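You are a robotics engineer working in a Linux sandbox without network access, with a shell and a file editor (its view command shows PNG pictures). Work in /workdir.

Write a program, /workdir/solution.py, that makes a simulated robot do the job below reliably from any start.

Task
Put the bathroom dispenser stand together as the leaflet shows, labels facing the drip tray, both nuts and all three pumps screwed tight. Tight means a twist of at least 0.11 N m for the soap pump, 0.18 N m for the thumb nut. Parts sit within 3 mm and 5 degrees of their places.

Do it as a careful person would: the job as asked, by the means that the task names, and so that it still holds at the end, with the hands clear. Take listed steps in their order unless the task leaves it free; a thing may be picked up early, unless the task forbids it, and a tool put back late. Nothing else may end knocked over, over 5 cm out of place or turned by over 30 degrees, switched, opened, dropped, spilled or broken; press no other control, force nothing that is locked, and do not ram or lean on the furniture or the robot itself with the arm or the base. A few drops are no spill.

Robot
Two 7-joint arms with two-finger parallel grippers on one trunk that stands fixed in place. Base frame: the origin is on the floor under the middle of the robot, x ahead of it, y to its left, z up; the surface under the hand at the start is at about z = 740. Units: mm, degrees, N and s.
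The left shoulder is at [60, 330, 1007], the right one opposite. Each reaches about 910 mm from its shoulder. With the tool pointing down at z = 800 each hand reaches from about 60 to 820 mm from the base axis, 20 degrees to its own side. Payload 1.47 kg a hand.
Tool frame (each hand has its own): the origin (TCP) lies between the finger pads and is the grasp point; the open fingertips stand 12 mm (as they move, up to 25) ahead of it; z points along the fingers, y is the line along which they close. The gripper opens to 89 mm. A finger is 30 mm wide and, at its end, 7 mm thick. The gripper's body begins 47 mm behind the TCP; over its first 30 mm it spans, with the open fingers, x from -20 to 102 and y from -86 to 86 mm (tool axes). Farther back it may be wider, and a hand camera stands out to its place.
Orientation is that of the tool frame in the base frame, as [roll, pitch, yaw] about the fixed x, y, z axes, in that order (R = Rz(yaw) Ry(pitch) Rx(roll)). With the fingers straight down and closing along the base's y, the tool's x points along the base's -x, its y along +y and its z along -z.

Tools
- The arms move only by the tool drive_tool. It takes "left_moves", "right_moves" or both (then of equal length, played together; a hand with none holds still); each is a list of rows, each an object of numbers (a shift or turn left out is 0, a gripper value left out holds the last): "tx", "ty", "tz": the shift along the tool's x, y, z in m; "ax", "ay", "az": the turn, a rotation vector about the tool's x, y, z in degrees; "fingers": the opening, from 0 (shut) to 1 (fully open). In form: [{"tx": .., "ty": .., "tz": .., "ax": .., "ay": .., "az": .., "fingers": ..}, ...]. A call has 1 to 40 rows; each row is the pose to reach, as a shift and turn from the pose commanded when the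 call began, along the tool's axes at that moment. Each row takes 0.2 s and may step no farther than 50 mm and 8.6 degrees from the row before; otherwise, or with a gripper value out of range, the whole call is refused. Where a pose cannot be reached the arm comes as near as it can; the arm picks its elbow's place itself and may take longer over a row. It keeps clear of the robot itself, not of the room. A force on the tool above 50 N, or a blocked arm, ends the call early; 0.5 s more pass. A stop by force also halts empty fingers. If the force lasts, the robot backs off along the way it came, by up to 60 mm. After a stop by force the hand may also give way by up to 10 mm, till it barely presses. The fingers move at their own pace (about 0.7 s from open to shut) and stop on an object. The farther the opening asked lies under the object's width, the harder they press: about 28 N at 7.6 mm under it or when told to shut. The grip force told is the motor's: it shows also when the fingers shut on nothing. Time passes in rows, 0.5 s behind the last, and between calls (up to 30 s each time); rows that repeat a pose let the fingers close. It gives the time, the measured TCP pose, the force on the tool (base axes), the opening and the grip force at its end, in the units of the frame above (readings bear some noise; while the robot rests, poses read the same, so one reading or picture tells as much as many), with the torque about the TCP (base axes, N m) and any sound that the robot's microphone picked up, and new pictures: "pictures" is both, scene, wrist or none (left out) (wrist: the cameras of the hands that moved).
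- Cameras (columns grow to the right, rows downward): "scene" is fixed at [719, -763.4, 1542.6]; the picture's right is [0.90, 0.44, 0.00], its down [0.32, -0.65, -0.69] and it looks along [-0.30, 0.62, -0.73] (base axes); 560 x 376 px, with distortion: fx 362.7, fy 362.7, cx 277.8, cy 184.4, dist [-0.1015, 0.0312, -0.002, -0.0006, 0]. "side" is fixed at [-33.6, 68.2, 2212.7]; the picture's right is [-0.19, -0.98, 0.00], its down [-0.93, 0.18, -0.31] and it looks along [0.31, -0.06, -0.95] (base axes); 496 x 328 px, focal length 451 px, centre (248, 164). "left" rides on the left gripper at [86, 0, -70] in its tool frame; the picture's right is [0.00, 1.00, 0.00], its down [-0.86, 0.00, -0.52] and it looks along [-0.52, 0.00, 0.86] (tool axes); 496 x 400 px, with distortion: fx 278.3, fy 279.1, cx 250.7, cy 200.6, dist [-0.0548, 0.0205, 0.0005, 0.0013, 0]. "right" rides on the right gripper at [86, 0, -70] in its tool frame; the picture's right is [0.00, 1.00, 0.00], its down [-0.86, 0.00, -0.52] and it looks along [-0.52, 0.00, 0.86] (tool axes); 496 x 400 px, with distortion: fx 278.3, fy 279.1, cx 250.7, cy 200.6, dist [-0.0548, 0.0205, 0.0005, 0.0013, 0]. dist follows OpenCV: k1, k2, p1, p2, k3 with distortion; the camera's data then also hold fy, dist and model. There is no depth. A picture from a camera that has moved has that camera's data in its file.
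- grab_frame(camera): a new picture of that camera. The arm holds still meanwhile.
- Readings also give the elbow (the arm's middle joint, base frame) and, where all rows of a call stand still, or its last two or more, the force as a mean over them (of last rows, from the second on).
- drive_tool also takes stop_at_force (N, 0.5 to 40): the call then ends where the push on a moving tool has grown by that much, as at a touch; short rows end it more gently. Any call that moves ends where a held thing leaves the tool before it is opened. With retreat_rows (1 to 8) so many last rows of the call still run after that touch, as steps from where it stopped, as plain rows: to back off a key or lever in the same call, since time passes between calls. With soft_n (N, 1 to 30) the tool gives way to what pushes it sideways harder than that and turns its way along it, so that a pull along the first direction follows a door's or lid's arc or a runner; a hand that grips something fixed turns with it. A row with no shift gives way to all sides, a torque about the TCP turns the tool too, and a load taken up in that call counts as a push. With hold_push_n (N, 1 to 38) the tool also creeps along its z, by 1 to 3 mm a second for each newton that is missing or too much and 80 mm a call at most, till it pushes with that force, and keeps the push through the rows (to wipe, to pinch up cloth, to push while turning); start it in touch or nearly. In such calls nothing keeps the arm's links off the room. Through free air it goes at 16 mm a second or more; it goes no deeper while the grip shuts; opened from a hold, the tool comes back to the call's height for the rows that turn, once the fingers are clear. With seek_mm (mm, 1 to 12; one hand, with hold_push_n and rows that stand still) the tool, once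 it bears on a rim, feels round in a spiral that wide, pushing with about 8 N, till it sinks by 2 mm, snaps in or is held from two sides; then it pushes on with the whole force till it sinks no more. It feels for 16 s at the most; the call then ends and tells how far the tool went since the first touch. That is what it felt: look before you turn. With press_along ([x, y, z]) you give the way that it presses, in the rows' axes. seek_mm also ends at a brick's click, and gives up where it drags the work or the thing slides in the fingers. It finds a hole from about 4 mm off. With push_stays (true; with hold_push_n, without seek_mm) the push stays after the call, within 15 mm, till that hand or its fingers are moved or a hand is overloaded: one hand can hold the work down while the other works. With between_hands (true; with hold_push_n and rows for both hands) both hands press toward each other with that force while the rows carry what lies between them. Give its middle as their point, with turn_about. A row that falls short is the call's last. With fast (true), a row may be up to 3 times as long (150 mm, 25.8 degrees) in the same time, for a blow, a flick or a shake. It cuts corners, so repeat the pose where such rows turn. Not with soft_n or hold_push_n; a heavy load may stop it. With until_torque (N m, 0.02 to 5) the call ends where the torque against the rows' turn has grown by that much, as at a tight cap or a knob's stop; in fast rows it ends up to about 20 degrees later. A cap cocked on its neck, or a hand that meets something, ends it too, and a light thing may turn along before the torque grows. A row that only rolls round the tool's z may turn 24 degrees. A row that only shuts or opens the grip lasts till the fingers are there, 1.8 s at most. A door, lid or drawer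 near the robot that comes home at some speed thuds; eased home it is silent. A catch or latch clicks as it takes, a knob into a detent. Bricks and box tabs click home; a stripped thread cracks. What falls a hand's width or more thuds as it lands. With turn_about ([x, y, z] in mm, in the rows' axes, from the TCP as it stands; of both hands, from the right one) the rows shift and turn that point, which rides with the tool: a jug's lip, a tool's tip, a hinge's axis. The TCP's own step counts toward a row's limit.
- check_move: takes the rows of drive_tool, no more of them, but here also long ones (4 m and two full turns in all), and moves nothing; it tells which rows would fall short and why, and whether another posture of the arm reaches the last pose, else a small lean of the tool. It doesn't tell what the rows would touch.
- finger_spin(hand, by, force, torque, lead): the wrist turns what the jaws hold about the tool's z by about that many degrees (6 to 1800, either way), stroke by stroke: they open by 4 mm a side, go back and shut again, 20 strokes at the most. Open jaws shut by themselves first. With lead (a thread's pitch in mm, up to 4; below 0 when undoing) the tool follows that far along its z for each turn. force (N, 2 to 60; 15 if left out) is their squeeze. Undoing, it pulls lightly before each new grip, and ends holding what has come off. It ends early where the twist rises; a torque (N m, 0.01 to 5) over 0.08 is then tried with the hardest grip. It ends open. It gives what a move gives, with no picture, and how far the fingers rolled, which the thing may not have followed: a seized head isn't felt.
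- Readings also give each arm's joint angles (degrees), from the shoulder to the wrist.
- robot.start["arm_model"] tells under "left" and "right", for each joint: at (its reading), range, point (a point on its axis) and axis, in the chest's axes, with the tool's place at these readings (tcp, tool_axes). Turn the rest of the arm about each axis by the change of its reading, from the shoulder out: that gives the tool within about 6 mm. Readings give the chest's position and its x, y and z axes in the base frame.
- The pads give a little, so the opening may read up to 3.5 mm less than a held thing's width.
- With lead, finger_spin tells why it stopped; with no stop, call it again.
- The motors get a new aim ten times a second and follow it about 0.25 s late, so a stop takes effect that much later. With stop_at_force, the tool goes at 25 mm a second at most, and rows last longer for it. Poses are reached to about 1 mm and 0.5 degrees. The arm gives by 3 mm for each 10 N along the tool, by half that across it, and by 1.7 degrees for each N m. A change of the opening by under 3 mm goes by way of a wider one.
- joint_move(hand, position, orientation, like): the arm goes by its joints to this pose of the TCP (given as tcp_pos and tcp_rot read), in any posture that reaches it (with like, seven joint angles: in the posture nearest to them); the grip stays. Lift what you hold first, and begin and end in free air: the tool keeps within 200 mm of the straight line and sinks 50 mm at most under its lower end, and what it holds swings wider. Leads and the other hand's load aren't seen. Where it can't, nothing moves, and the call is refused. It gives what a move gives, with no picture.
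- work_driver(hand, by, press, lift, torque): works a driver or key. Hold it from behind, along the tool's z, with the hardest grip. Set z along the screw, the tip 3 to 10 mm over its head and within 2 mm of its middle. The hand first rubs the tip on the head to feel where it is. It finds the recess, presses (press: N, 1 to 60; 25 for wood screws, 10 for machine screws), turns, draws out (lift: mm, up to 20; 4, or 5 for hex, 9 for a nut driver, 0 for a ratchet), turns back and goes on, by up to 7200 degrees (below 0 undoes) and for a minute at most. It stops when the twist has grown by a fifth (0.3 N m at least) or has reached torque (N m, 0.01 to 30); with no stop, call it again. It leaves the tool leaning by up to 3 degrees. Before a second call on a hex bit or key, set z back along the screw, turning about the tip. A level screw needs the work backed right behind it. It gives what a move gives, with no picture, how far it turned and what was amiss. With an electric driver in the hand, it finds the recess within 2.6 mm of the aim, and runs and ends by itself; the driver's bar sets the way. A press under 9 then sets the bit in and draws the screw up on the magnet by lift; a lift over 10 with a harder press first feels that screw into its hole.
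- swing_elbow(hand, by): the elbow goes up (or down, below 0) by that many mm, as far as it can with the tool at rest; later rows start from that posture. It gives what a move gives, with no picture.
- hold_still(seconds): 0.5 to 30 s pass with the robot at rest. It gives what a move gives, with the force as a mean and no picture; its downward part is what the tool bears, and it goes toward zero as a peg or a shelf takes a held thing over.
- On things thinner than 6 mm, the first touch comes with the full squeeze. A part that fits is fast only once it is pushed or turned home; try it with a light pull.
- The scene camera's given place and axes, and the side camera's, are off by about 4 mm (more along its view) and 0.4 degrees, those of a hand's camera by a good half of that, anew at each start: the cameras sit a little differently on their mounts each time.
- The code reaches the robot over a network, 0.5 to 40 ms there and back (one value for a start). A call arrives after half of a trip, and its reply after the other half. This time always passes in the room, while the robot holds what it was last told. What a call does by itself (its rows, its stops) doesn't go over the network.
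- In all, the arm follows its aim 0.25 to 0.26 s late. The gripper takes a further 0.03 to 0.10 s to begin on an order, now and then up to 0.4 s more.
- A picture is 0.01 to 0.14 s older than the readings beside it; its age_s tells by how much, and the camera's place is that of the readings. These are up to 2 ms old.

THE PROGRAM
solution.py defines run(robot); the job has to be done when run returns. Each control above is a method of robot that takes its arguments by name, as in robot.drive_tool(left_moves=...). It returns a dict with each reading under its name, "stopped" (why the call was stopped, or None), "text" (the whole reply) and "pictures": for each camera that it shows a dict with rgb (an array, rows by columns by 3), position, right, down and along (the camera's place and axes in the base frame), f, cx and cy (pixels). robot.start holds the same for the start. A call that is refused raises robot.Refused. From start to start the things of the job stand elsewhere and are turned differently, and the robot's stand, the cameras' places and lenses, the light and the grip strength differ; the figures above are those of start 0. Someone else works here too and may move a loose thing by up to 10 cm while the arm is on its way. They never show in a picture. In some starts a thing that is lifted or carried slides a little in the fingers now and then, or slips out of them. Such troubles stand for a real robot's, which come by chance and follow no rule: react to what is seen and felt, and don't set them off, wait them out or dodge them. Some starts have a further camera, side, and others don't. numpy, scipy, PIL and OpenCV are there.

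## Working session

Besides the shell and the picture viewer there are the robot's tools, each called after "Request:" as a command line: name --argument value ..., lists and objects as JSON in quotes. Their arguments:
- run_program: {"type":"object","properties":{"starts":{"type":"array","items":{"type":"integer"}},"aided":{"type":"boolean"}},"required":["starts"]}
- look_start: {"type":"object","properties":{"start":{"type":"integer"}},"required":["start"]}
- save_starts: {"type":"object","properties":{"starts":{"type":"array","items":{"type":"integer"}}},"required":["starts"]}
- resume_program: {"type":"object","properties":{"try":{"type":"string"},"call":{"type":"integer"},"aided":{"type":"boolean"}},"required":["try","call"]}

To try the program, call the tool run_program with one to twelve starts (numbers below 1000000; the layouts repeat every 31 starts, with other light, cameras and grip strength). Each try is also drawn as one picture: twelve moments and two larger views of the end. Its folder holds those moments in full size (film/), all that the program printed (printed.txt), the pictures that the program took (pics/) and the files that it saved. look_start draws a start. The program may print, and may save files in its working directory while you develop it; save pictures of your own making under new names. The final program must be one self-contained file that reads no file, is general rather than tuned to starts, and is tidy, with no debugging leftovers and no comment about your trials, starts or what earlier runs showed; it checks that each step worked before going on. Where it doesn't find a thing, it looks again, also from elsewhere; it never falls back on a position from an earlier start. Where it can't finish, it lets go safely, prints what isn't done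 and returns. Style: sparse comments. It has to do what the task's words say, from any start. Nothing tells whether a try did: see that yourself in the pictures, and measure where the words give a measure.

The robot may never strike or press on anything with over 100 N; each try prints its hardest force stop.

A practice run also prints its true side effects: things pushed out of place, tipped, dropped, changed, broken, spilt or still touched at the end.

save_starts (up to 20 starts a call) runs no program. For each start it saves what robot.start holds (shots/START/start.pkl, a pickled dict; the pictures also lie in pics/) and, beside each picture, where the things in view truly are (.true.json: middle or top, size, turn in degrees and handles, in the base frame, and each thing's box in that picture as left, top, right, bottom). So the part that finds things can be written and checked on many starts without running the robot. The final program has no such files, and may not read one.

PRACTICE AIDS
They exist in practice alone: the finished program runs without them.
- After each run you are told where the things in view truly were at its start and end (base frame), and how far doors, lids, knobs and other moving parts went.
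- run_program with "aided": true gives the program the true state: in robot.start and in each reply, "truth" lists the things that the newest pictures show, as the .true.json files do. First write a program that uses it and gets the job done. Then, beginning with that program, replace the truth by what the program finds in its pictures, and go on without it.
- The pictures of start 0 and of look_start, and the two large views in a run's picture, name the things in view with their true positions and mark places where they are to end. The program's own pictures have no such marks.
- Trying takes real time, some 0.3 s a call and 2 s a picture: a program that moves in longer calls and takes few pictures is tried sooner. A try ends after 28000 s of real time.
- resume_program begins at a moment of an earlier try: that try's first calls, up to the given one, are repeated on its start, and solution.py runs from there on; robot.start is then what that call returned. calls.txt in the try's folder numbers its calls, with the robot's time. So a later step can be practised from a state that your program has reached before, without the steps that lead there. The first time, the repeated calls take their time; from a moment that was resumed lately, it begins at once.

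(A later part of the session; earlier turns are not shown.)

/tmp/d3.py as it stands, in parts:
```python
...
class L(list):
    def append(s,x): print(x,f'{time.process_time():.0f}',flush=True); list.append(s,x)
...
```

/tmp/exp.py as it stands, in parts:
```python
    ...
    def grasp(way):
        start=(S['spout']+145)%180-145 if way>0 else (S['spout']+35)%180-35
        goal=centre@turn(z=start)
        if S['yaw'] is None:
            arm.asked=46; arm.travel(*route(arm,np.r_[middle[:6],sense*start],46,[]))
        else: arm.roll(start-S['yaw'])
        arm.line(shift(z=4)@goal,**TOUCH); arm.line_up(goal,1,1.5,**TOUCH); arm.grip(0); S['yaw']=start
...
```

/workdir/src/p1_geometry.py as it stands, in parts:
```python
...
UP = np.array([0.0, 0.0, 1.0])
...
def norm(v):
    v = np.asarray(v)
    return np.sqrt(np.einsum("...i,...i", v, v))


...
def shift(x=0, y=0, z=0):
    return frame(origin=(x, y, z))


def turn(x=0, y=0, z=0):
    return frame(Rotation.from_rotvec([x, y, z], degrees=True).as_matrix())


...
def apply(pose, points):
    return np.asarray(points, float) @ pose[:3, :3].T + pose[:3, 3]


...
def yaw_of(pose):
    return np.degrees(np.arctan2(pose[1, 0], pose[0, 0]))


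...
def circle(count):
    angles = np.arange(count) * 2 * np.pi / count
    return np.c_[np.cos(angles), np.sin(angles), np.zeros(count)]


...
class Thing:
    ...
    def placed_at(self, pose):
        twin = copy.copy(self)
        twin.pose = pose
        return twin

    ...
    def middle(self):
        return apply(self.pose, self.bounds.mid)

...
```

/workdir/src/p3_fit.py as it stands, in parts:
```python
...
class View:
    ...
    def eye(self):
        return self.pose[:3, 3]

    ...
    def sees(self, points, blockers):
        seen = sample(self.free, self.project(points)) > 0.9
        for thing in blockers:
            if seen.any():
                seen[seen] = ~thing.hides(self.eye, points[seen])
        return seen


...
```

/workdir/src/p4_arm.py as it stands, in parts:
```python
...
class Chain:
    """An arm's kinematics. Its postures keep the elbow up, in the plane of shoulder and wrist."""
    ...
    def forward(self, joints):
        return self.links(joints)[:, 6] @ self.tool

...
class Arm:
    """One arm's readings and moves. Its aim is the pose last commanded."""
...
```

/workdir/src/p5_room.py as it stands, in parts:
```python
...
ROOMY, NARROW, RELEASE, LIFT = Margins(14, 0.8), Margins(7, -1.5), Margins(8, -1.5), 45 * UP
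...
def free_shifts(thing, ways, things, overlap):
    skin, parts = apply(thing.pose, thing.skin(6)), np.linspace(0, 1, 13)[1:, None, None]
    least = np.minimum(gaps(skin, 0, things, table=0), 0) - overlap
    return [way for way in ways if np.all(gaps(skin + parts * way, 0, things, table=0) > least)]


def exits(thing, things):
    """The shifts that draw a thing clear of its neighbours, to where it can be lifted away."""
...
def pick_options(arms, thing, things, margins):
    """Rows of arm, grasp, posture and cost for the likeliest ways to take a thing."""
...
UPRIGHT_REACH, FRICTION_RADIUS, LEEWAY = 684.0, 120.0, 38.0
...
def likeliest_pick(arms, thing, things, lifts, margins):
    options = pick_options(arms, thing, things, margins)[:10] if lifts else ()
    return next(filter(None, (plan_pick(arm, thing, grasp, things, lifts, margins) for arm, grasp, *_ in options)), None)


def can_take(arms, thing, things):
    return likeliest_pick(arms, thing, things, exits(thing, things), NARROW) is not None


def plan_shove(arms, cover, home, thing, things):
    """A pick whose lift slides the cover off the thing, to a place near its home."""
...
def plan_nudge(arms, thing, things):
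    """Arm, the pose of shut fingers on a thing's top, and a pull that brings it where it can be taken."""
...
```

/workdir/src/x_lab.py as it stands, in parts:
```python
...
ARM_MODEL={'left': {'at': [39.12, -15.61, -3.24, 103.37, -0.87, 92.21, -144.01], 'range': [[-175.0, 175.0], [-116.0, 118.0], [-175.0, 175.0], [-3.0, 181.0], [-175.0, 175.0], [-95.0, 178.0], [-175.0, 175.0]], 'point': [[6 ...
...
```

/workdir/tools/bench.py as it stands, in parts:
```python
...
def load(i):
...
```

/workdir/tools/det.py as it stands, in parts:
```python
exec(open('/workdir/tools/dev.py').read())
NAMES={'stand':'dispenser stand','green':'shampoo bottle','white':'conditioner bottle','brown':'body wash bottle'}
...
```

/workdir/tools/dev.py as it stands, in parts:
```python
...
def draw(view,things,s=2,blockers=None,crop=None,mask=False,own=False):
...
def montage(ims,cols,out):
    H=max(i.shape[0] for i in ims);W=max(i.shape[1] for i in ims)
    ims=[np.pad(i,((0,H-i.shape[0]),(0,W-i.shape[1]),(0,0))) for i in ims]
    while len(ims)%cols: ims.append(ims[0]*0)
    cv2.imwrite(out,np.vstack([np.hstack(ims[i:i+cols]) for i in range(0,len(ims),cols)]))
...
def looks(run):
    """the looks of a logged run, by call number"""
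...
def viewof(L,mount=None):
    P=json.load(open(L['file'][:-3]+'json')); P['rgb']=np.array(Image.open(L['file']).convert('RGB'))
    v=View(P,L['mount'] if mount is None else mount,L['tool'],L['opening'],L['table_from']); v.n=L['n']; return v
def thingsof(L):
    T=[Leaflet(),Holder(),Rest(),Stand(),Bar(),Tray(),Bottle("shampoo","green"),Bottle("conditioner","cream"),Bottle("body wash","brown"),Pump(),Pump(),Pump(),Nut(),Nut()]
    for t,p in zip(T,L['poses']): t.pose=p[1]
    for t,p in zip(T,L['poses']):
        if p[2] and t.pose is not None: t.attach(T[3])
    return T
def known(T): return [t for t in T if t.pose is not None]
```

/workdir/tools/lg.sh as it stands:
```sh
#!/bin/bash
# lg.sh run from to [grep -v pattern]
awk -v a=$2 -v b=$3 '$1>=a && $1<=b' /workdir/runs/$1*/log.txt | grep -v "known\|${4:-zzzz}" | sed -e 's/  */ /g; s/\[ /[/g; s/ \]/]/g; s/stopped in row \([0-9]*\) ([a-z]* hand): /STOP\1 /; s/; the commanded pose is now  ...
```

Request:
run_program --starts '[169,14]' --aided true

```text
start 169: the program ran to its end; ended at 97 s after 36 calls; force stops 0; side effects: none; picture: runs/034_start169/film.png
truly, at the start (base frame, mm): dispenser stand middle [609.0, 32.0, 803.0], turned -96.0 degrees; shampoo bottle middle [504.0, 263.0, 798.0], turned -117.0 degrees; conditioner bottle middle [577.0, 492.0, 798.0], turned 74.0 degrees; body wash bottle middle [458.0, 82.0, 798.0], turned -149.0 degrees; lock bar middle [669.0, 351.0, 757.0], turned -100.0 degrees; drip tray middle [665.0, -410.0, 748.0], turned -35.0 degrees; soap pump middle [552.0, -211.0, 758.0], turned -40.0 degrees; soap pump middle [817.0, -112.0, 762.0], turned -152.0 degrees; soap pump middle [681.0, -405.0, 751.0], turned -20.0 degrees; thumb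 nut middle [784.0, 23.0, 749.0], turned 26.0 degrees; thumb nut middle [435.0, -38.0, 749.0], turned -119.0 degrees
truly, at the end (base frame, mm): dispenser stand middle [609.0, 32.0, 803.0], turned -96.0 degrees; shampoo bottle middle [504.0, 263.0, 798.0], turned -117.0 degrees; conditioner bottle middle [577.0, 492.0, 798.0], turned 74.0 degrees; body wash bottle middle [458.0, 82.0, 798.0], turned -149.0 degrees; lock bar middle [669.0, 351.0, 757.0], turned -100.0 degrees; drip tray middle [665.0, -410.0, 748.0], turned -35.0 degrees; soap pump middle [552.0, -211.0, 758.0], turned -40.0 degrees; soap pump middle [817.0, -112.0, 762.0], turned -152.0 degrees; soap pump middle [681.0, -405.0, 751.0], turned -20.0 degrees; thumb nut middle [784.0, 23.0, 749.0], turned 26.0 degrees; thumb nut middle [435.0, -38.0, 749.0], turned -119.0 degrees
g0:87 t97

start 14: the program ran to its end; ended at 98 s after 36 calls; force stops 0; side effects: none; picture: runs/034_start14/film.png
truly, at the start (base frame, mm): dispenser stand middle [609.0, 32.0, 803.0], turned -96.0 degrees; shampoo bottle middle [504.0, 263.0, 798.0], turned -117.0 degrees; conditioner bottle middle [577.0, 492.0, 798.0], turned 74.0 degrees; body wash bottle middle [458.0, 82.0, 798.0], turned -149.0 degrees; lock bar middle [669.0, 351.0, 757.0], turned -100.0 degrees; drip tray middle [665.0, -410.0, 748.0], turned -35.0 degrees; soap pump middle [552.0, -211.0, 758.0], turned -40.0 degrees; soap pump middle [817.0, -112.0, 762.0], turned -152.0 degrees; soap pump middle [681.0, -405.0, 751.0], turned -20.0 degrees; thumb nut middle [784.0, 23.0, 749.0], turned 26.0 degrees; thumb nut middle [435.0, -38.0, 749.0], turned -119.0 degrees
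truly, at the end (base frame, mm): dispenser stand middle [609.0, 32.0, 803.0], turned -96.0 degrees; shampoo bottle middle [504.0, 263.0, 798.0], turned -117.0 degrees; conditioner bottle middle [577.0, 492.0, 798.0], turned 74.0 degrees; body wash bottle middle [458.0, 82.0, 798.0], turned -149.0 degrees; lock bar middle [669.0, 351.0, 757.0], turned -100.0 degrees; drip tray middle [665.0, -410.0, 748.0], turned -35.0 degrees; soap pump middle [552.0, -211.0, 758.0], turned -40.0 degrees; soap pump middle [817.0, -112.0, 762.0], turned -152.0 degrees; soap pump middle [681.0, -405.0, 751.0], turned -20.0 degrees; thumb nut middle [784.0, 23.0, 749.0], turned 26.0 degrees; thumb nut middle [435.0, -38.0, 749.0], turned -119.0 degrees
g0:87 t98
```

```bash
cd /workdir; grep "known\|spot" runs/034_start169/log.txt | cut -c1-190; grep "known\|spot" runs/034_start14/log.txt | grep pump | cut -c1-190;  W=190 tools/lg.sh 033_start178 160 200 "look\|support\|best_fit\|evidence\| fit \|> [lr] \|install" | head -30
```

```text
  21   30.8   = spot 2.38 leaflet [878.6 420.7 832. ] yaw-91.3 tilt60.2  cpu3
  21   30.8   = spot 1.63 pump holder [ 778.7 -169.5  779. ] yaw97.4 tilt0.0  
  21   30.8   = spot 2.13 lock bar [668.8 348.7 757. ] yaw80.3 tilt0.0 | true [669.0, 351.0, 757.0] -100.0 0 err[-0.2 -2.3  0. ]  cpu2
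  21   30.8   = spot 1.48 drip tray [ 667.4 -407.5  747.8] yaw145.2 tilt0.0 | true [665.0, -410.0, 748.0] -35.0 0 err[ 2.4  2.5 -0.2]  cpu2
  21   30.8   = spot 1.72 stand [609.4  30.4 803. ] yaw-95.8 tilt0.0 | true [609.0, 32.0, 803.0] -96.0 0 err[ 0.4 -1.6  0. ]  cpu5
  21   30.8   = spot 1.92 shampoo [504.5 261.1 798.5] yaw-24.9 tilt0.0 | true [504.0, 263.0, 798.0] -117.0 0 err[ 0.5 -1.9  0.5]  cpu2
  21   30.8   = spot 1.90 conditioner [575.1 489.5 798.5] yaw-13.8 tilt0.0 | true [577.0, 492.0, 798.0] 74.0 0 err[-1.9 -2.5  0.5]  cpu5
  21   30.8   = spot 1.66 body wash [458.7  80.2 798.5] yaw31.6 tilt0.0 | true [458.0, 82.0, 798.0] -149.0 0 err[ 0.7 -1.8  0.5]  cpu2
  21   30.8   = spot 1.82 soap pump [ 550.9 -210.9  758.8] yaw-43.8 tilt103.6 | true [552.0, -211.0, 758.0] -40.0 102 err[-1.1  0.1  0.8]  cpu5
  21   30.8   = spot 1.45 soap pump [ 681.6 -404.1  751. ] yaw-18.5 tilt77.4 | true [681.0, -405.0, 751.0] -20.0 75 err[ 0.6  0.9 -0. ]  cpu7
  21   30.8   = spot 1.30 soap pump [ 818.6 -111.2  765.7] yaw-143.7 tilt93.5 | true [817.0, -112.0, 762.0] -152.0 93 err[1.6 0.8 3.7]  cpu7
  21   30.8   = spot 1.65 thumb nut [435.1 -38.1 748.7] yaw0.0 tilt0.0 | true [435.0, -38.0, 749.0] -119.0 0 err[ 0.1 -0.1 -0.3]  
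  21   30.8   = spot 1.58 thumb nut [784.6  24.  748.7] yaw0.0 tilt0.0 | true [784.0, 23.0, 749.0] 26.0 0 err[ 0.6  1.  -0.3]  
  34   87.3  known leaflet [878.6 420.7 832. ] yaw-91.3 tilt60.2
  34   87.3  known pump holder [ 777.4 -172.6  779. ] yaw97.0 tilt0.0 | true [778.0, -173.0, 779.0] -83.0 0 err[-0.6  0.4  0. ]
  34   87.3  known bar rest [668.8 348.7 747. ] yaw80.3 tilt0.0 | true [669.0, 351.0, 747.0] -100.0 0 err[-0.2 -2.3  0. ]
  34   87.3  known stand [608.5  31.8 803. ] yaw-96.0 tilt0.0 | true [609.0, 32.0, 803.0] -96.0 0 err[-0.5 -0.2  0. ]
  34   87.3  known lock bar [668.8 350.8 757. ] yaw80.1 tilt0.0 | true [669.0, 351.0, 757.0] -100.0 0 err[-0.2 -0.2  0. ]
  34   87.3  known drip tray [ 664.3 -409.6  747.8] yaw145.3 tilt0.0 | true [665.0, -410.0, 748.0] -35.0 0 err[-0.7  0.4 -0.2]
  34   87.3  known shampoo [504.4 262.8 798.5] yaw-26.9 tilt0.0 | true [504.0, 263.0, 798.0] -117.0 0 err[ 0.4 -0.2  0.5]
  34   87.3  known conditioner [576.  491.9 798.5] yaw-15.3 tilt0.0 | true [577.0, 492.0, 798.0] 74.0 0 err[-1.  -0.1  0.5]
  34   87.3  known body wash [458.3  82.5 798.5] yaw31.0 tilt0.0 | true [458.0, 82.0, 798.0] -149.0 0 err[0.3 0.5 0.5]
  34   87.3  known soap pump [ 550.9 -210.9  758.8] yaw-43.8 tilt103.6 | true [552.0, -211.0, 758.0] -40.0 102 err[-1.1  0.1  0.8]
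  34   87.3  known soap pump [ 681.6 -404.1  751. ] yaw-18.5 tilt77.4 | true [681.0, -405.0, 751.0] -20.0 75 err[ 0.6  0.9 -0. ]
  34   87.3  known soap pump [ 818.6 -111.2  765.7] yaw-143.7 tilt93.5 | true [817.0, -112.0, 762.0] -152.0 93 err[1.6 0.8 3.7]
  34   87.3  known thumb nut [434.8 -38.1 748.7] yaw0.0 tilt0.0 | true [435.0, -38.0, 749.0] -119.0 0 err[-0.2 -0.1 -0.3]
  34   87.3  known thumb nut [783.9  23.7 748.7] yaw0.0 tilt0.0 | true [784.0, 23.0, 749.0] 26.0 0 err[-0.1  0.7 -0.3]
  21   30.8   = spot 1.75 pump holder [ 777.7 -174.9  779. ] yaw96.6 tilt0.0  
  21   30.8   = spot 1.80 soap pump [ 550.8 -210.8  759. ] yaw-42.9 tilt103.7 | true [552.0, -211.0, 758.0] -40.0 102 err[-1.2  0.2  1. ]  cpu6
  21   30.8   = spot 1.49 soap pump [ 681.7 -403.9  751.3] yaw-18.1 tilt76.6 | true [681.0, -405.0, 751.0] -20.0 75 err[0.7 1.1 0.3]  cpu6
  21   30.8   = spot 1.36 soap pump [ 813.  -113.2  778.2] yaw24.2 tilt92.8 | true [817.0, -112.0, 762.0] -152.0 93 err[-4.  -1.2 16.2]  cpu7
  34   87.0  known pump holder [ 777.5 -173.   779. ] yaw97.0 tilt0.0 | true [778.0, -173.0, 779.0] -83.0 0 err[-0.5 -0.   0. ]
  34   87.0  known soap pump [ 550.8 -210.8  759. ] yaw-42.9 tilt103.7 | true [552.0, -211.0, 758.0] -40.0 102 err[-1.2  0.2  1. ]
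  34   87.0  known soap pump [ 681.7 -403.9  751.3] yaw-18.1 tilt76.6 | true [681.0, -405.0, 751.0] -20.0 75 err[0.7 1.1 0.3]
  34   87.0  known soap pump [ 813.  -113.2  778.2] yaw24.2 tilt92.8 | true [817.0, -112.0, 762.0] -152.0 93 err[-4.  -1.2 16.2]
 160 340.1 settle_upright 0.49 conditioner [527.4 -7.1 810.3] yaw-174.6 | true [527.0, -7.0, 810.0] -85.0 0 err[0.4 -0.1 0.3]
 160 340.1 in_seat True 
 160 340.1 = make_sure conditioner [527.4 -7.1 810.3] yaw-174.6 | true [527.0, -7.0, 810.0] -85.0 0 err[0.4 -0.1 0.3] 
 160 340.1 read_label conditioner [527.4 -7.1 810.5] yaw-174.6 | true [527.0, -7.0, 810.0] -85.0 0 err[0.4 -0.1 0.5]
 162 346.3 = read_label conditioner [527.4 -7.1 810.5] yaw-84.6 | true [527.0, -7.0, 810.0] -85.0 0 err[0.4 -0.1 0.5] cpu50
 162 346.3 recover
 162 346.3 review
 162 346.3 measure_stand
```

View /workdir/runs/034_start169/film.png

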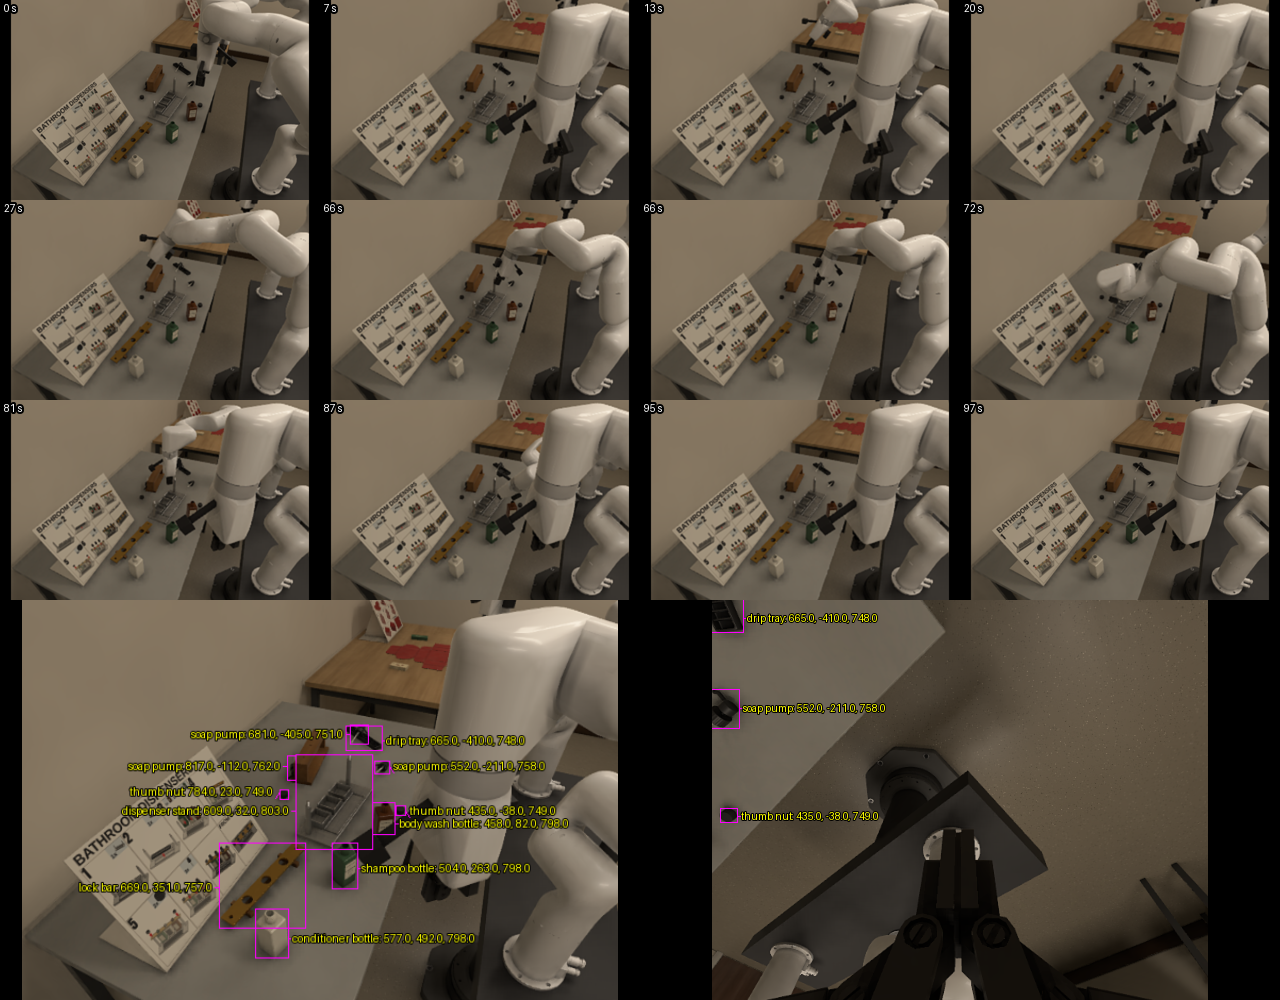

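```bash
cd /workdir; export OMP_NUM_THREADS=1 OPENBLAS_NUM_THREADS=1; cat > /tmp/a.py <<'E'
exec(open('/workdir/tools/dev.py').read())
ims=[]
for run in ('034_start169','034_start14'):
    Ls=looks(run); last=Ls[max(Ls)]; T=known(thingsof(last))
    P=max((t for t in T if isinstance(t,Pump)),key=lambda t:t.middle[0])
    print(P.pose)
    for n,L in Ls.items():
        m=[l for l in Ls.values() if l['side']==L['side']][-1]['mount']
        v=viewof(L,m)
        if v.sees(P.corners,()).mean()>.5:
            print(n,v.eye,v.sees(P.corners,[t for t in T if t is not P]).mean())
            im=draw(v,[P],s=3,blockers=T,crop=(np.array([817,-112,762.]),150,150)); cv2.putText(im,str(n),(5,20),0,.7,(0,255,255),2); ims.append(im)
montage(ims[:20],5,'/workdir/view/a.png')
E
python3 /tmp/a.py; W=170 tools/lg.sh 033_start169 0 3000 "look\|support\|best_fit\|evidence\| fit \|> [lr] \|install" | grep -n "" | awk -F: '$1>0' | grep -A200 "fasten" | tail -120 | head -120
```

```text
[[  -0.25   -0.87   -0.43  832.41]
 [  -0.18   -0.39    0.9  -160.23]
 [  -0.95    0.3    -0.06  771.54]
 [   0.      0.      0.      1.  ]]
7 [ 698.47 -130.81 1161.51] 0.35294117647058826
9 [ 699.59 -430.74 1161.48] 0.16911764705882354
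17 [ 700.52  130.91 1167.99] 0.6397058823529411
23 [473.52 -46.79 953.05] 0.5294117647058824
27 [611.09 114.87 995.92] 0.08088235294117647
[[   0.87   -0.26   -0.42  831.96]
 [   0.39   -0.17    0.9  -160.38]
 [  -0.31   -0.95   -0.05  771.92]
 [   0.      0.      0.      1.  ]]
7 [ 702.24 -129.01 1163.49] 0.39705882352941174
9 [ 700.39 -429.29 1164.19] 0.20588235294117646
17 [ 698.71  130.21 1164.08] 0.6176470588235294
23 [477.5  -43.67 951.92] 0.47794117647058826
27 [608.82 114.39 991.37] 0.051470588235294115
394: 757 2079.9 !! hunt the soap pump is nowhere to be seen
395: 757 2079.9 !! bring the soap pump is nowhere to be seen
396: 757 2079.9 !! fasten the soap pump is nowhere to be seen
397: 757 2079.9 recover
398: 757 2079.9 review
399: 757 2079.9 measure_stand
400: 763 2111.0 = measure_stand 
401: 763 2111.0 settle_upright 0.74 drip tray [578.2 35.4 759.7] yaw-95.9 | true [578.0, 36.0, 760.0] 84.0 0 err[0.2 -0.6 -0.3]
402: 763 2111.0 in_seat True 
403: 763 2111.0 = review cpu2
404: 763 2111.0 = recover cpu2
405: 763 2111.0 draw_stand_near
406: 763 2111.0 = draw_stand_near 
407: 763 2111.0 fasten
408: 763 2111.0 = fasten 
409: 763 2111.0 fasten
410: 763 2111.0 = fasten 
411: 763 2111.0 fasten
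412: 763 2111.0 = fasten 
413: 763 2111.0 fasten
414: 763 2111.0 = fasten 
415: 763 2111.0 fasten
416: 763 2111.0 bring soap pump None
417: 763 2111.0 hunt soap pump None
418: 784 2162.2 = spot 1.23 soap pump [607 59.9 796.5] yaw18.9 tilt176.6 | true [620.0, 31.0, 845.0] -96.0 0 err[-13 28.9 -48.5] cpu8
419: 784 2162.2 inspect soap pump [607 59.9 796.5] yaw18.9 tilt176.6 | true [620.0, 31.0, 845.0] -96.0 0 err[-13 28.9 -48.5] 60
420: 792 2190.0 = spot 0.71 soap pump [610.6 81.2 833] yaw161.4 tilt74.3 | true [628.0, 101.0, 845.0] -97.0 0 err[-17.4 -19.8 -12] cpu13
421: 803 2228.8 = spot 0.71 soap pump [610 63.9 800.1] yaw8.9 tilt170.4 | true [620.0, 31.0, 845.0] -96.0 0 err[-10 32.9 -44.9] cpu11
422: 803 2228.8 = inspect False soap pump None cpu25
423: 808 2255.2 = spot 1.13 soap pump [824.8 -125.4 754.2] yaw-165.8 tilt69.8 | true [817.0, -112.0, 762.0] -152.0 93 err[7.8 -13.4 -7.8] 
424: 808 2255.2 = hunt soap pump [824.8 -125.4 754.2] yaw-165.8 tilt69.8 | true [817.0, -112.0, 762.0] -152.0 93 err[7.8 -13.4 -7.8] cpu36
425: 808 2255.2 = plan_step soap pump [824.8 -125.4 754.2] yaw-165.8 tilt69.8 | true [817.0, -112.0, 762.0] -152.0 93 err[7.8 -13.4 -7.8] 
426: 808 2255.2 = plan_step soap pump [824.8 -125.4 754.2] yaw-165.8 tilt69.8 | true [817.0, -112.0, 762.0] -152.0 93 err[7.8 -13.4 -7.8] 
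427: 808 2255.2 shove_holder soap pump [824.8 -125.4 754.2] yaw-165.8 tilt69.8 | true [817.0, -112.0, 762.0] -152.0 93 err[7.8 -13.4 -7.8]
428: 808 2255.2 = shove_holder False soap pump [824.8 -125.4 754.2] yaw-165.8 tilt69.8 | true [817.0, -112.0, 762.0] -152.0 93 err[7.8 -13.4 -7.8] 
429: 808 2255.2 nudge soap pump [824.8 -125.4 754.2] yaw-165.8 tilt69.8 | true [817.0, -112.0, 762.0] -152.0 93 err[7.8 -13.4 -7.8]
430: 808 2255.2 = nudge False soap pump [824.8 -125.4 754.2] yaw-165.8 tilt69.8 | true [817.0, -112.0, 762.0] -152.0 93 err[7.8 -13.4 -7.8] 
431: 808 2255.2 !! bring the soap pump cannot be taken
432: 808 2255.2 !! fasten the soap pump cannot be taken
433: 808 2255.2 recover
434: 808 2255.2 review
435: 808 2255.2 measure_stand
436: 817 2286.4 = measure_stand 
437: 817 2286.4 settle_upright 0.68 drip tray [577.9 35.7 759.7] yaw-96.1 | true [578.0, 36.0, 760.0] 84.0 0 err[-0.1 -0.3 -0.3]
438: 817 2286.4 in_seat True 
439: 817 2286.4 = review cpu3
440: 817 2286.4 hunt soap pump None
441: 817 2286.4 inspect soap pump None 200
442: 819 2293.3 = spot 0.00 soap pump None cpu6
443: 819 2293.3 = inspect False soap pump None cpu6
444: 837 2343.1 = spot 0.00 soap pump None cpu9
445: 842 2368.7 = spot 1.06 soap pump [825.5 -123.2 747.9] yaw-163.8 tilt80.2 | true [817.0, -112.0, 762.0] -152.0 93 err[8.5 -11.2 -14.1] 
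446: 842 2368.7 = hunt soap pump [825.5 -123.2 747.9] yaw-163.8 tilt80.2 | true [817.0, -112.0, 762.0] -152.0 93 err[8.5 -11.2 -14.1] cpu19
447: 842 2368.7 = recover cpu21
448: 842 2368.7 draw_stand_near
449: 842 2368.7 = draw_stand_near 
450: 842 2368.7 fasten
451: 842 2368.7 = fasten 
452: 842 2368.7 fasten
453: 842 2368.7 = fasten 
454: 842 2368.7 fasten
455: 842 2368.7 = fasten 
456: 842 2368.7 fasten
457: 842 2368.7 = fasten 
458: 842 2368.7 fasten
459: 842 2368.7 bring soap pump [825.5 -123.2 747.9] yaw-163.8 tilt80.2 | true [817.0, -112.0, 762.0] -152.0 93 err[8.5 -11.2 -14.1]
460: 842 2368.7 = plan_step soap pump [825.5 -123.2 747.9] yaw-163.8 tilt80.2 | true [817.0, -112.0, 762.0] -152.0 93 err[8.5 -11.2 -14.1] 
461: 842 2368.7 = plan_step soap pump [825.5 -123.2 747.9] yaw-163.8 tilt80.2 | true [817.0, -112.0, 762.0] -152.0 93 err[8.5 -11.2 -14.1] 
462: 842 2368.7 shove_holder soap pump [825.5 -123.2 747.9] yaw-163.8 tilt80.2 | true [817.0, -112.0, 762.0] -152.0 93 err[8.5 -11.2 -14.1]
463: 842 2368.7 = shove_holder False soap pump [825.5 -123.2 747.9] yaw-163.8 tilt80.2 | true [817.0, -112.0, 762.0] -152.0 93 err[8.5 -11.2 -14.1] 
464: 842 2368.7 nudge soap pump [825.5 -123.2 747.9] yaw-163.8 tilt80.2 | true [817.0, -112.0, 762.0] -152.0 93 err[8.5 -11.2 -14.1]
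465: 842 2368.7 = nudge False soap pump [825.5 -123.2 747.9] yaw-163.8 tilt80.2 | true [817.0, -112.0, 762.0] -152.0 93 err[8.5 -11.2 -14.1] 
466: 842 2368.7 !! bring the soap pump cannot be taken
467: 842 2368.7 !! fasten the soap pump cannot be taken
468: 842 2368.7 recover
469: 842 2368.7 review
470: 842 2368.7 measure_stand
471: 851 2400.6 = measure_stand cpu3
472: 851 2400.6 settle_upright 0.69 drip tray [577.8 35.7 759.5] yaw-96.1 | true [578.0, 36.0, 760.0] 84.0 0 err[-0.2 -0.3 -0.5]
473: 851 2400.6 in_seat True 
474: 851 2400.6 = review cpu3
475: 851 2400.6 hunt soap pump None
476: 851 2400.6 inspect soap pump None 200
477: 853 2408.1 = spot 0.00 soap pump None cpu8
478: 853 2408.1 = inspect False soap pump None cpu8
479: 873 2465.0 = spot 0.94 soap pump [600.6 2.1 797.5] yaw154.6 tilt172.1 | true [620.0, 31.0, 845.0] -96.0 0 err[-19.4 -28.9 -47.5] cpu10
480: 873 2465.0 inspect soap pump [600.6 2.1 797.5] yaw154.6 tilt172.1 | true [620.0, 31.0, 845.0] -96.0 0 err[-19.4 -28.9 -47.5] 60
481: 879 2490.3 = spot 0.00 soap pump None cpu12
482: 879 2490.3 = inspect False soap pump None cpu13
483: 881 2507.3 = spot 0.00 soap pump None 
484: 881 2507.3 = spot 0.00 soap pump None cpu7
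485: 885 2528.3 = spot 0.00 soap pump None cpu3
486: 885 2528.3 = spot 0.00 soap pump None cpu2
487: 885 2528.3 = spot 0.00 soap pump None cpu11
488: 885 2528.3 !! hunt the soap pump is nowhere to be seen
489: 885 2528.3 = recover cpu62
490: 885 2528.3 draw_stand_near
491: 885 2528.3 = draw_stand_near 
492: 885 2528.3 fasten
493: 885 2528.3 = fasten 
494: 885 2528.3 fasten
495: 885 2528.3 = fasten 
496: 885 2528.3 fasten
497: 885 2528.3 = fasten 
498: 885 2528.3 fasten
499: 885 2528.3 = fasten 
500: 885 2528.3 fasten
501: 885 2528.3 bring soap pump None
502: 885 2528.3 hunt soap pump None
503: 906 2596.3 = spot 0.00 soap pump None cpu9
504: 908 2611.5 = spot 0.00 soap pump None 
505: 908 2611.5 = spot 0.00 soap pump None cpu6
506: 915 2641.2 = spot 0.00 soap pump None cpu3
507: 915 2641.2 = spot 0.00 soap pump None cpu2
508: 915 2641.2 = spot 0.00 soap pump None 
509: 915 2641.2 = spot 0.00 soap pump None 
510: 915 2641.2 = spot 0.00 soap pump None cpu12
511: 915 2641.2 !! hunt the soap pump is nowhere to be seen
512: 915 2641.2 !! bring the soap pump is nowhere to be seen
513: 915 2641.2 !! fasten the soap pump is nowhere to be seen
```

View /workdir/view/a.png

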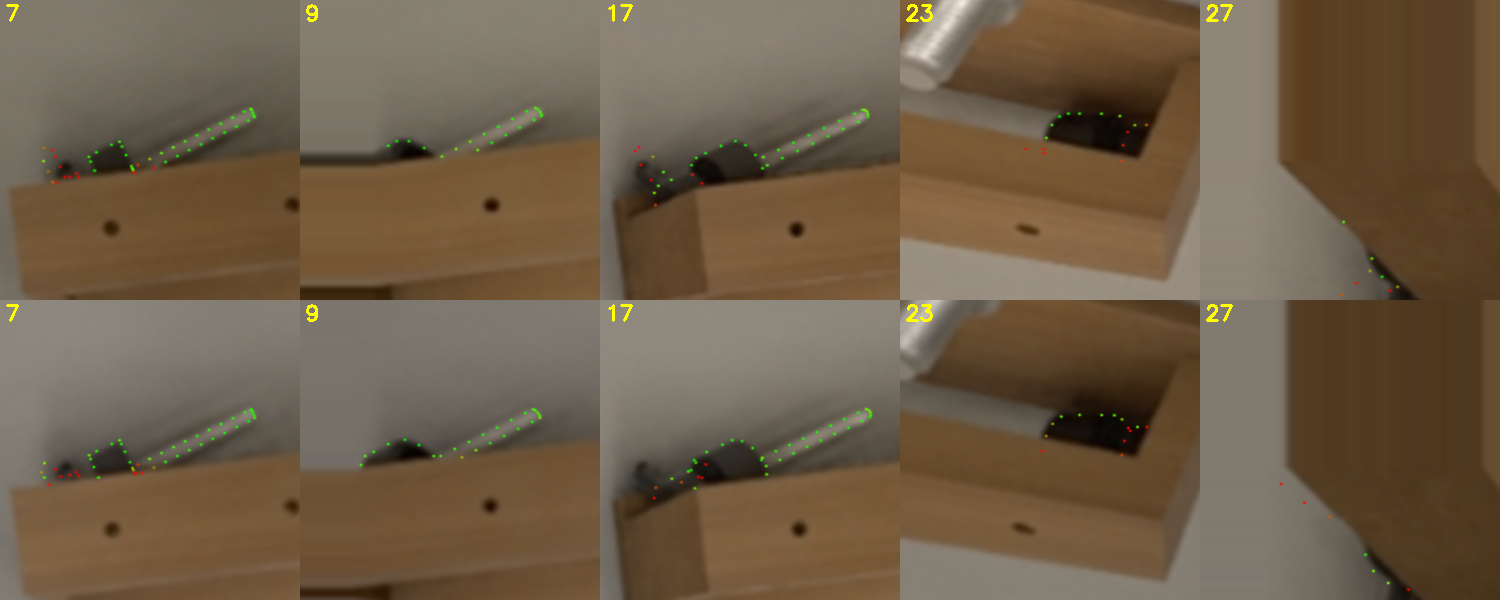

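```bash
cd /workdir; W=200 tools/lg.sh 033_start169 0 760 "support\|best_fit\|evidence\| fit \|> [lr] \|install" | grep -n "8[12][0-9.]* -1[0-3]\|soap pump None" | head -30; python3 - <<'E'
import pickle
f=open('/workdir/runs/034_start169/looks.pkl','rb')
while 1:
    try: L=pickle.load(f)
    except EOFError: break
    for t in L['truth']:
        if t['centre'][0]>800 and 'soap' in t['name']: print(t); raise SystemExit
E
```

```text
20: 21 32.7 = spot 0.00 soap pump None cpu10
29: 34 89.9 hunt soap pump None
32: 38 103.0 = spot 0.00 soap pump None 
33: 38 103.0 = spot 0.00 soap pump None 
34: 38 103.0 = spot 0.00 soap pump None cpu8
38: 46 130.9 = spot 0.00 soap pump None cpu4
39: 46 130.9 = spot 0.00 soap pump None cpu2
40: 46 130.9 = spot 0.00 soap pump None cpu2
41: 46 130.9 = spot 0.00 soap pump None 
42: 46 130.9 = spot 0.00 soap pump None cpu13
46: 54 170.6 = spot 0.00 soap pump None cpu4
47: 54 170.6 = spot 0.00 soap pump None cpu2
48: 54 170.6 = spot 0.00 soap pump None cpu2
49: 54 170.6 = spot 0.00 soap pump None cpu2
50: 54 170.6 = spot 0.00 soap pump None cpu8
54: 60 198.9 = spot 0.00 soap pump None cpu3
55: 60 198.9 = spot 0.00 soap pump None 
56: 60 198.9 = spot 0.00 soap pump None 
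57: 60 198.9 = spot 0.00 soap pump None 
58: 60 198.9 = spot 0.00 soap pump None cpu7
62: 66 222.5 = spot 0.00 soap pump None cpu3
63: 66 222.5 = spot 0.00 soap pump None cpu2
64: 66 222.5 = spot 0.00 soap pump None cpu2
65: 66 222.5 = spot 0.00 soap pump None 
66: 66 222.5 = spot 0.00 soap pump None cpu8
71: 76 264.0 = spot 0.00 soap pump None cpu3
72: 76 264.0 = spot 0.00 soap pump None 
73: 76 264.0 = spot 0.00 soap pump None 
74: 76 264.0 = spot 0.00 soap pump None 
75: 76 264.0 = spot 0.00 soap pump None 
{'name': 'soap pump', 'centre': [817.0, -112.0, 762.0], 'size': [32.0, 52.0, 101.0], 'yaw': -152.0, 'tilt': 93, 'foot_top_z': [730.0, 794.0]}
```

```bash
cd /workdir; export OMP_NUM_THREADS=1 OPENBLAS_NUM_THREADS=1; cat > tools/off.py <<'E'
exec(open('/workdir/tools/dev.py').read())
exec([l for l in open('/workdir/src/x_lab.py') if l.startswith('ARM_MODEL')][0])
def fake_arms():
    st={'chest axes':np.eye(3),'chest position':[0,0,1007],'arm_model':ARM_MODEL}
    for h in('left','right'):
        ch=Chain(ARM_MODEL[h],shift(z=1007)); q=np.array(ARM_MODEL[h]['at']); P=ch.forward(q[None])[0]
        st.update({h+'_tcp_pos':P[:3,3],h+'_tcp_rot':Rotation.from_matrix(P[:3,:3]).as_euler('xyz',degrees=True),h+'_joint angles':q,h+'_grip_width':0,h+'_ft_force':[0,0,0]})
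    return [Arm(None,st,h) for h in('right','left')]
E
cat > /tmp/b.py <<'E'
exec(open('/workdir/tools/off.py').read())
Ls=looks('034_start169'); T=known(thingsof(Ls[max(Ls)])); arms=fake_arms()
P=max((t for t in T if isinstance(t,Pump)),key=lambda t:t.middle[0]); H=T[1]
base=P.pose
best=min((base@turn(z=r) for r in range(0,360,3)),key=lambda p:norm(apply(p,P.bounds.mid)-[817,-112,762]))
print(best,yaw_of(best))
area=np.array([(400,827),(-470,520)])
for nm,pose in (('true',best),('est',base),('up',base@turn(z=-90)),('up2',base@turn(z=90))):
    P.pose=pose; others=[t for t in T if t is not P]
    t0=time.time()
    print(nm,'exits',len(exits(P,others)),'opts',len(pick_options(arms,P,others,NARROW)),'can',can_take(arms,P,others),end=' ')
    rest=[t for t in others if t is not H]
    ways=free_shifts(H,LEEWAY*circle(16),rest+[P],0); print('ways',np.round(ways).tolist())
    s=plan_shove(arms,H,H.middle,P,rest); print('  shove',s and (s.arm.side,s.lift),end=' ')
    n=plan_nudge(arms,P,others); print('nudge',n and n[2],time.time()-t0)
    for w in LEEWAY*circle(16)[5:12]:
        H2=H.placed_at(shift(*w)@H.pose); o=rest+[H2]
        pk=likeliest_pick(arms,P,o,exits(P,o),NARROW)
        P2=P.placed_at(shift(*w)@P.pose); pk2=likeliest_pick(arms,P2,o,exits(P2,o),NARROW)
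        print('    ',w.round(),'stay',pk and pk.grasp.width,'ride',pk2 and pk2.grasp.width,len(exits(P2,o)),len(pick_options(arms,P2,o,NARROW)),'holder',likeliest_pick(arms,H,rest+[P],[w+3*UP],ROOMY) is not None)
E
python3 /tmp/b.py
```

```text
[[  -0.58   -0.69   -0.43  832.41]
 [  -0.33   -0.29    0.9  -160.23]
 [  -0.74    0.66   -0.06  771.54]
 [   0.      0.      0.      1.  ]] -150.55803452250368
true exits 14 opts 0 can False ways []
  shove None nudge None 3.401055335998535
     [-15.  35.   0.] stay None ride None 14 0 holder True
     [-27.  27.   0.] stay None ride None 14 0 holder True
     [-35.  15.   0.] stay None ride None 14 0 holder True
     [-38.   0.   0.] stay None ride None 14 0 holder True
     [-35. -15.   0.] stay None ride None 14 0 holder True
     [-27. -27.   0.] stay 22.8 ride None 14 0 holder True
     [-15. -35.   0.] stay 22.8 ride None 14 0 holder True
est exits 18 opts 0 can False ways []
  shove None nudge None 1.4140541553497314
     [-15.  35.   0.] stay None ride None 18 0 holder True
     [-27.  27.   0.] stay None ride None 18 0 holder True
     [-35.  15.   0.] stay None ride None 18 0 holder True
     [-38.   0.   0.] stay None ride None 18 0 holder True
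     [-35. -15.   0.] stay None ride None 18 0 holder True
     [-27. -27.   0.] stay 22.8 ride None 18 0 holder True
     [-15. -35.   0.] stay 22.8 ride None 18 0 holder True
up exits 16 opts 0 can False ways []
  shove None nudge None 1.3569374084472656
     [-15.  35.   0.] stay None ride None 16 0 holder True
     [-27.  27.   0.] stay None ride None 16 0 holder True
     [-35.  15.   0.] stay None ride None 16 0 holder True
     [-38.   0.   0.] stay None ride None 16 0 holder True
     [-35. -15.   0.] stay 22.8 ride None 16 0 holder True
     [-27. -27.   0.] stay 22.8 ride None 16 0 holder True
     [-15. -35.   0.] stay 22.8 ride None 16 0 holder True
up2 exits 6 opts 0 can False ways []
  shove None nudge None 1.5034470558166504
     [-15.  35.   0.] stay None ride None 6 0 holder True
     [-27.  27.   0.] stay None ride None 6 0 holder True
     [-35.  15.   0.] stay None ride None 5 0 holder True
     [-38.   0.   0.] stay None ride None 5 0 holder True
     [-35. -15.   0.] stay 22.8 ride None 6 0 holder True
     [-27. -27.   0.] stay 22.8 ride None 6 0 holder True
     [-15. -35.   0.] stay 22.8 ride None 6 0 holder True
```

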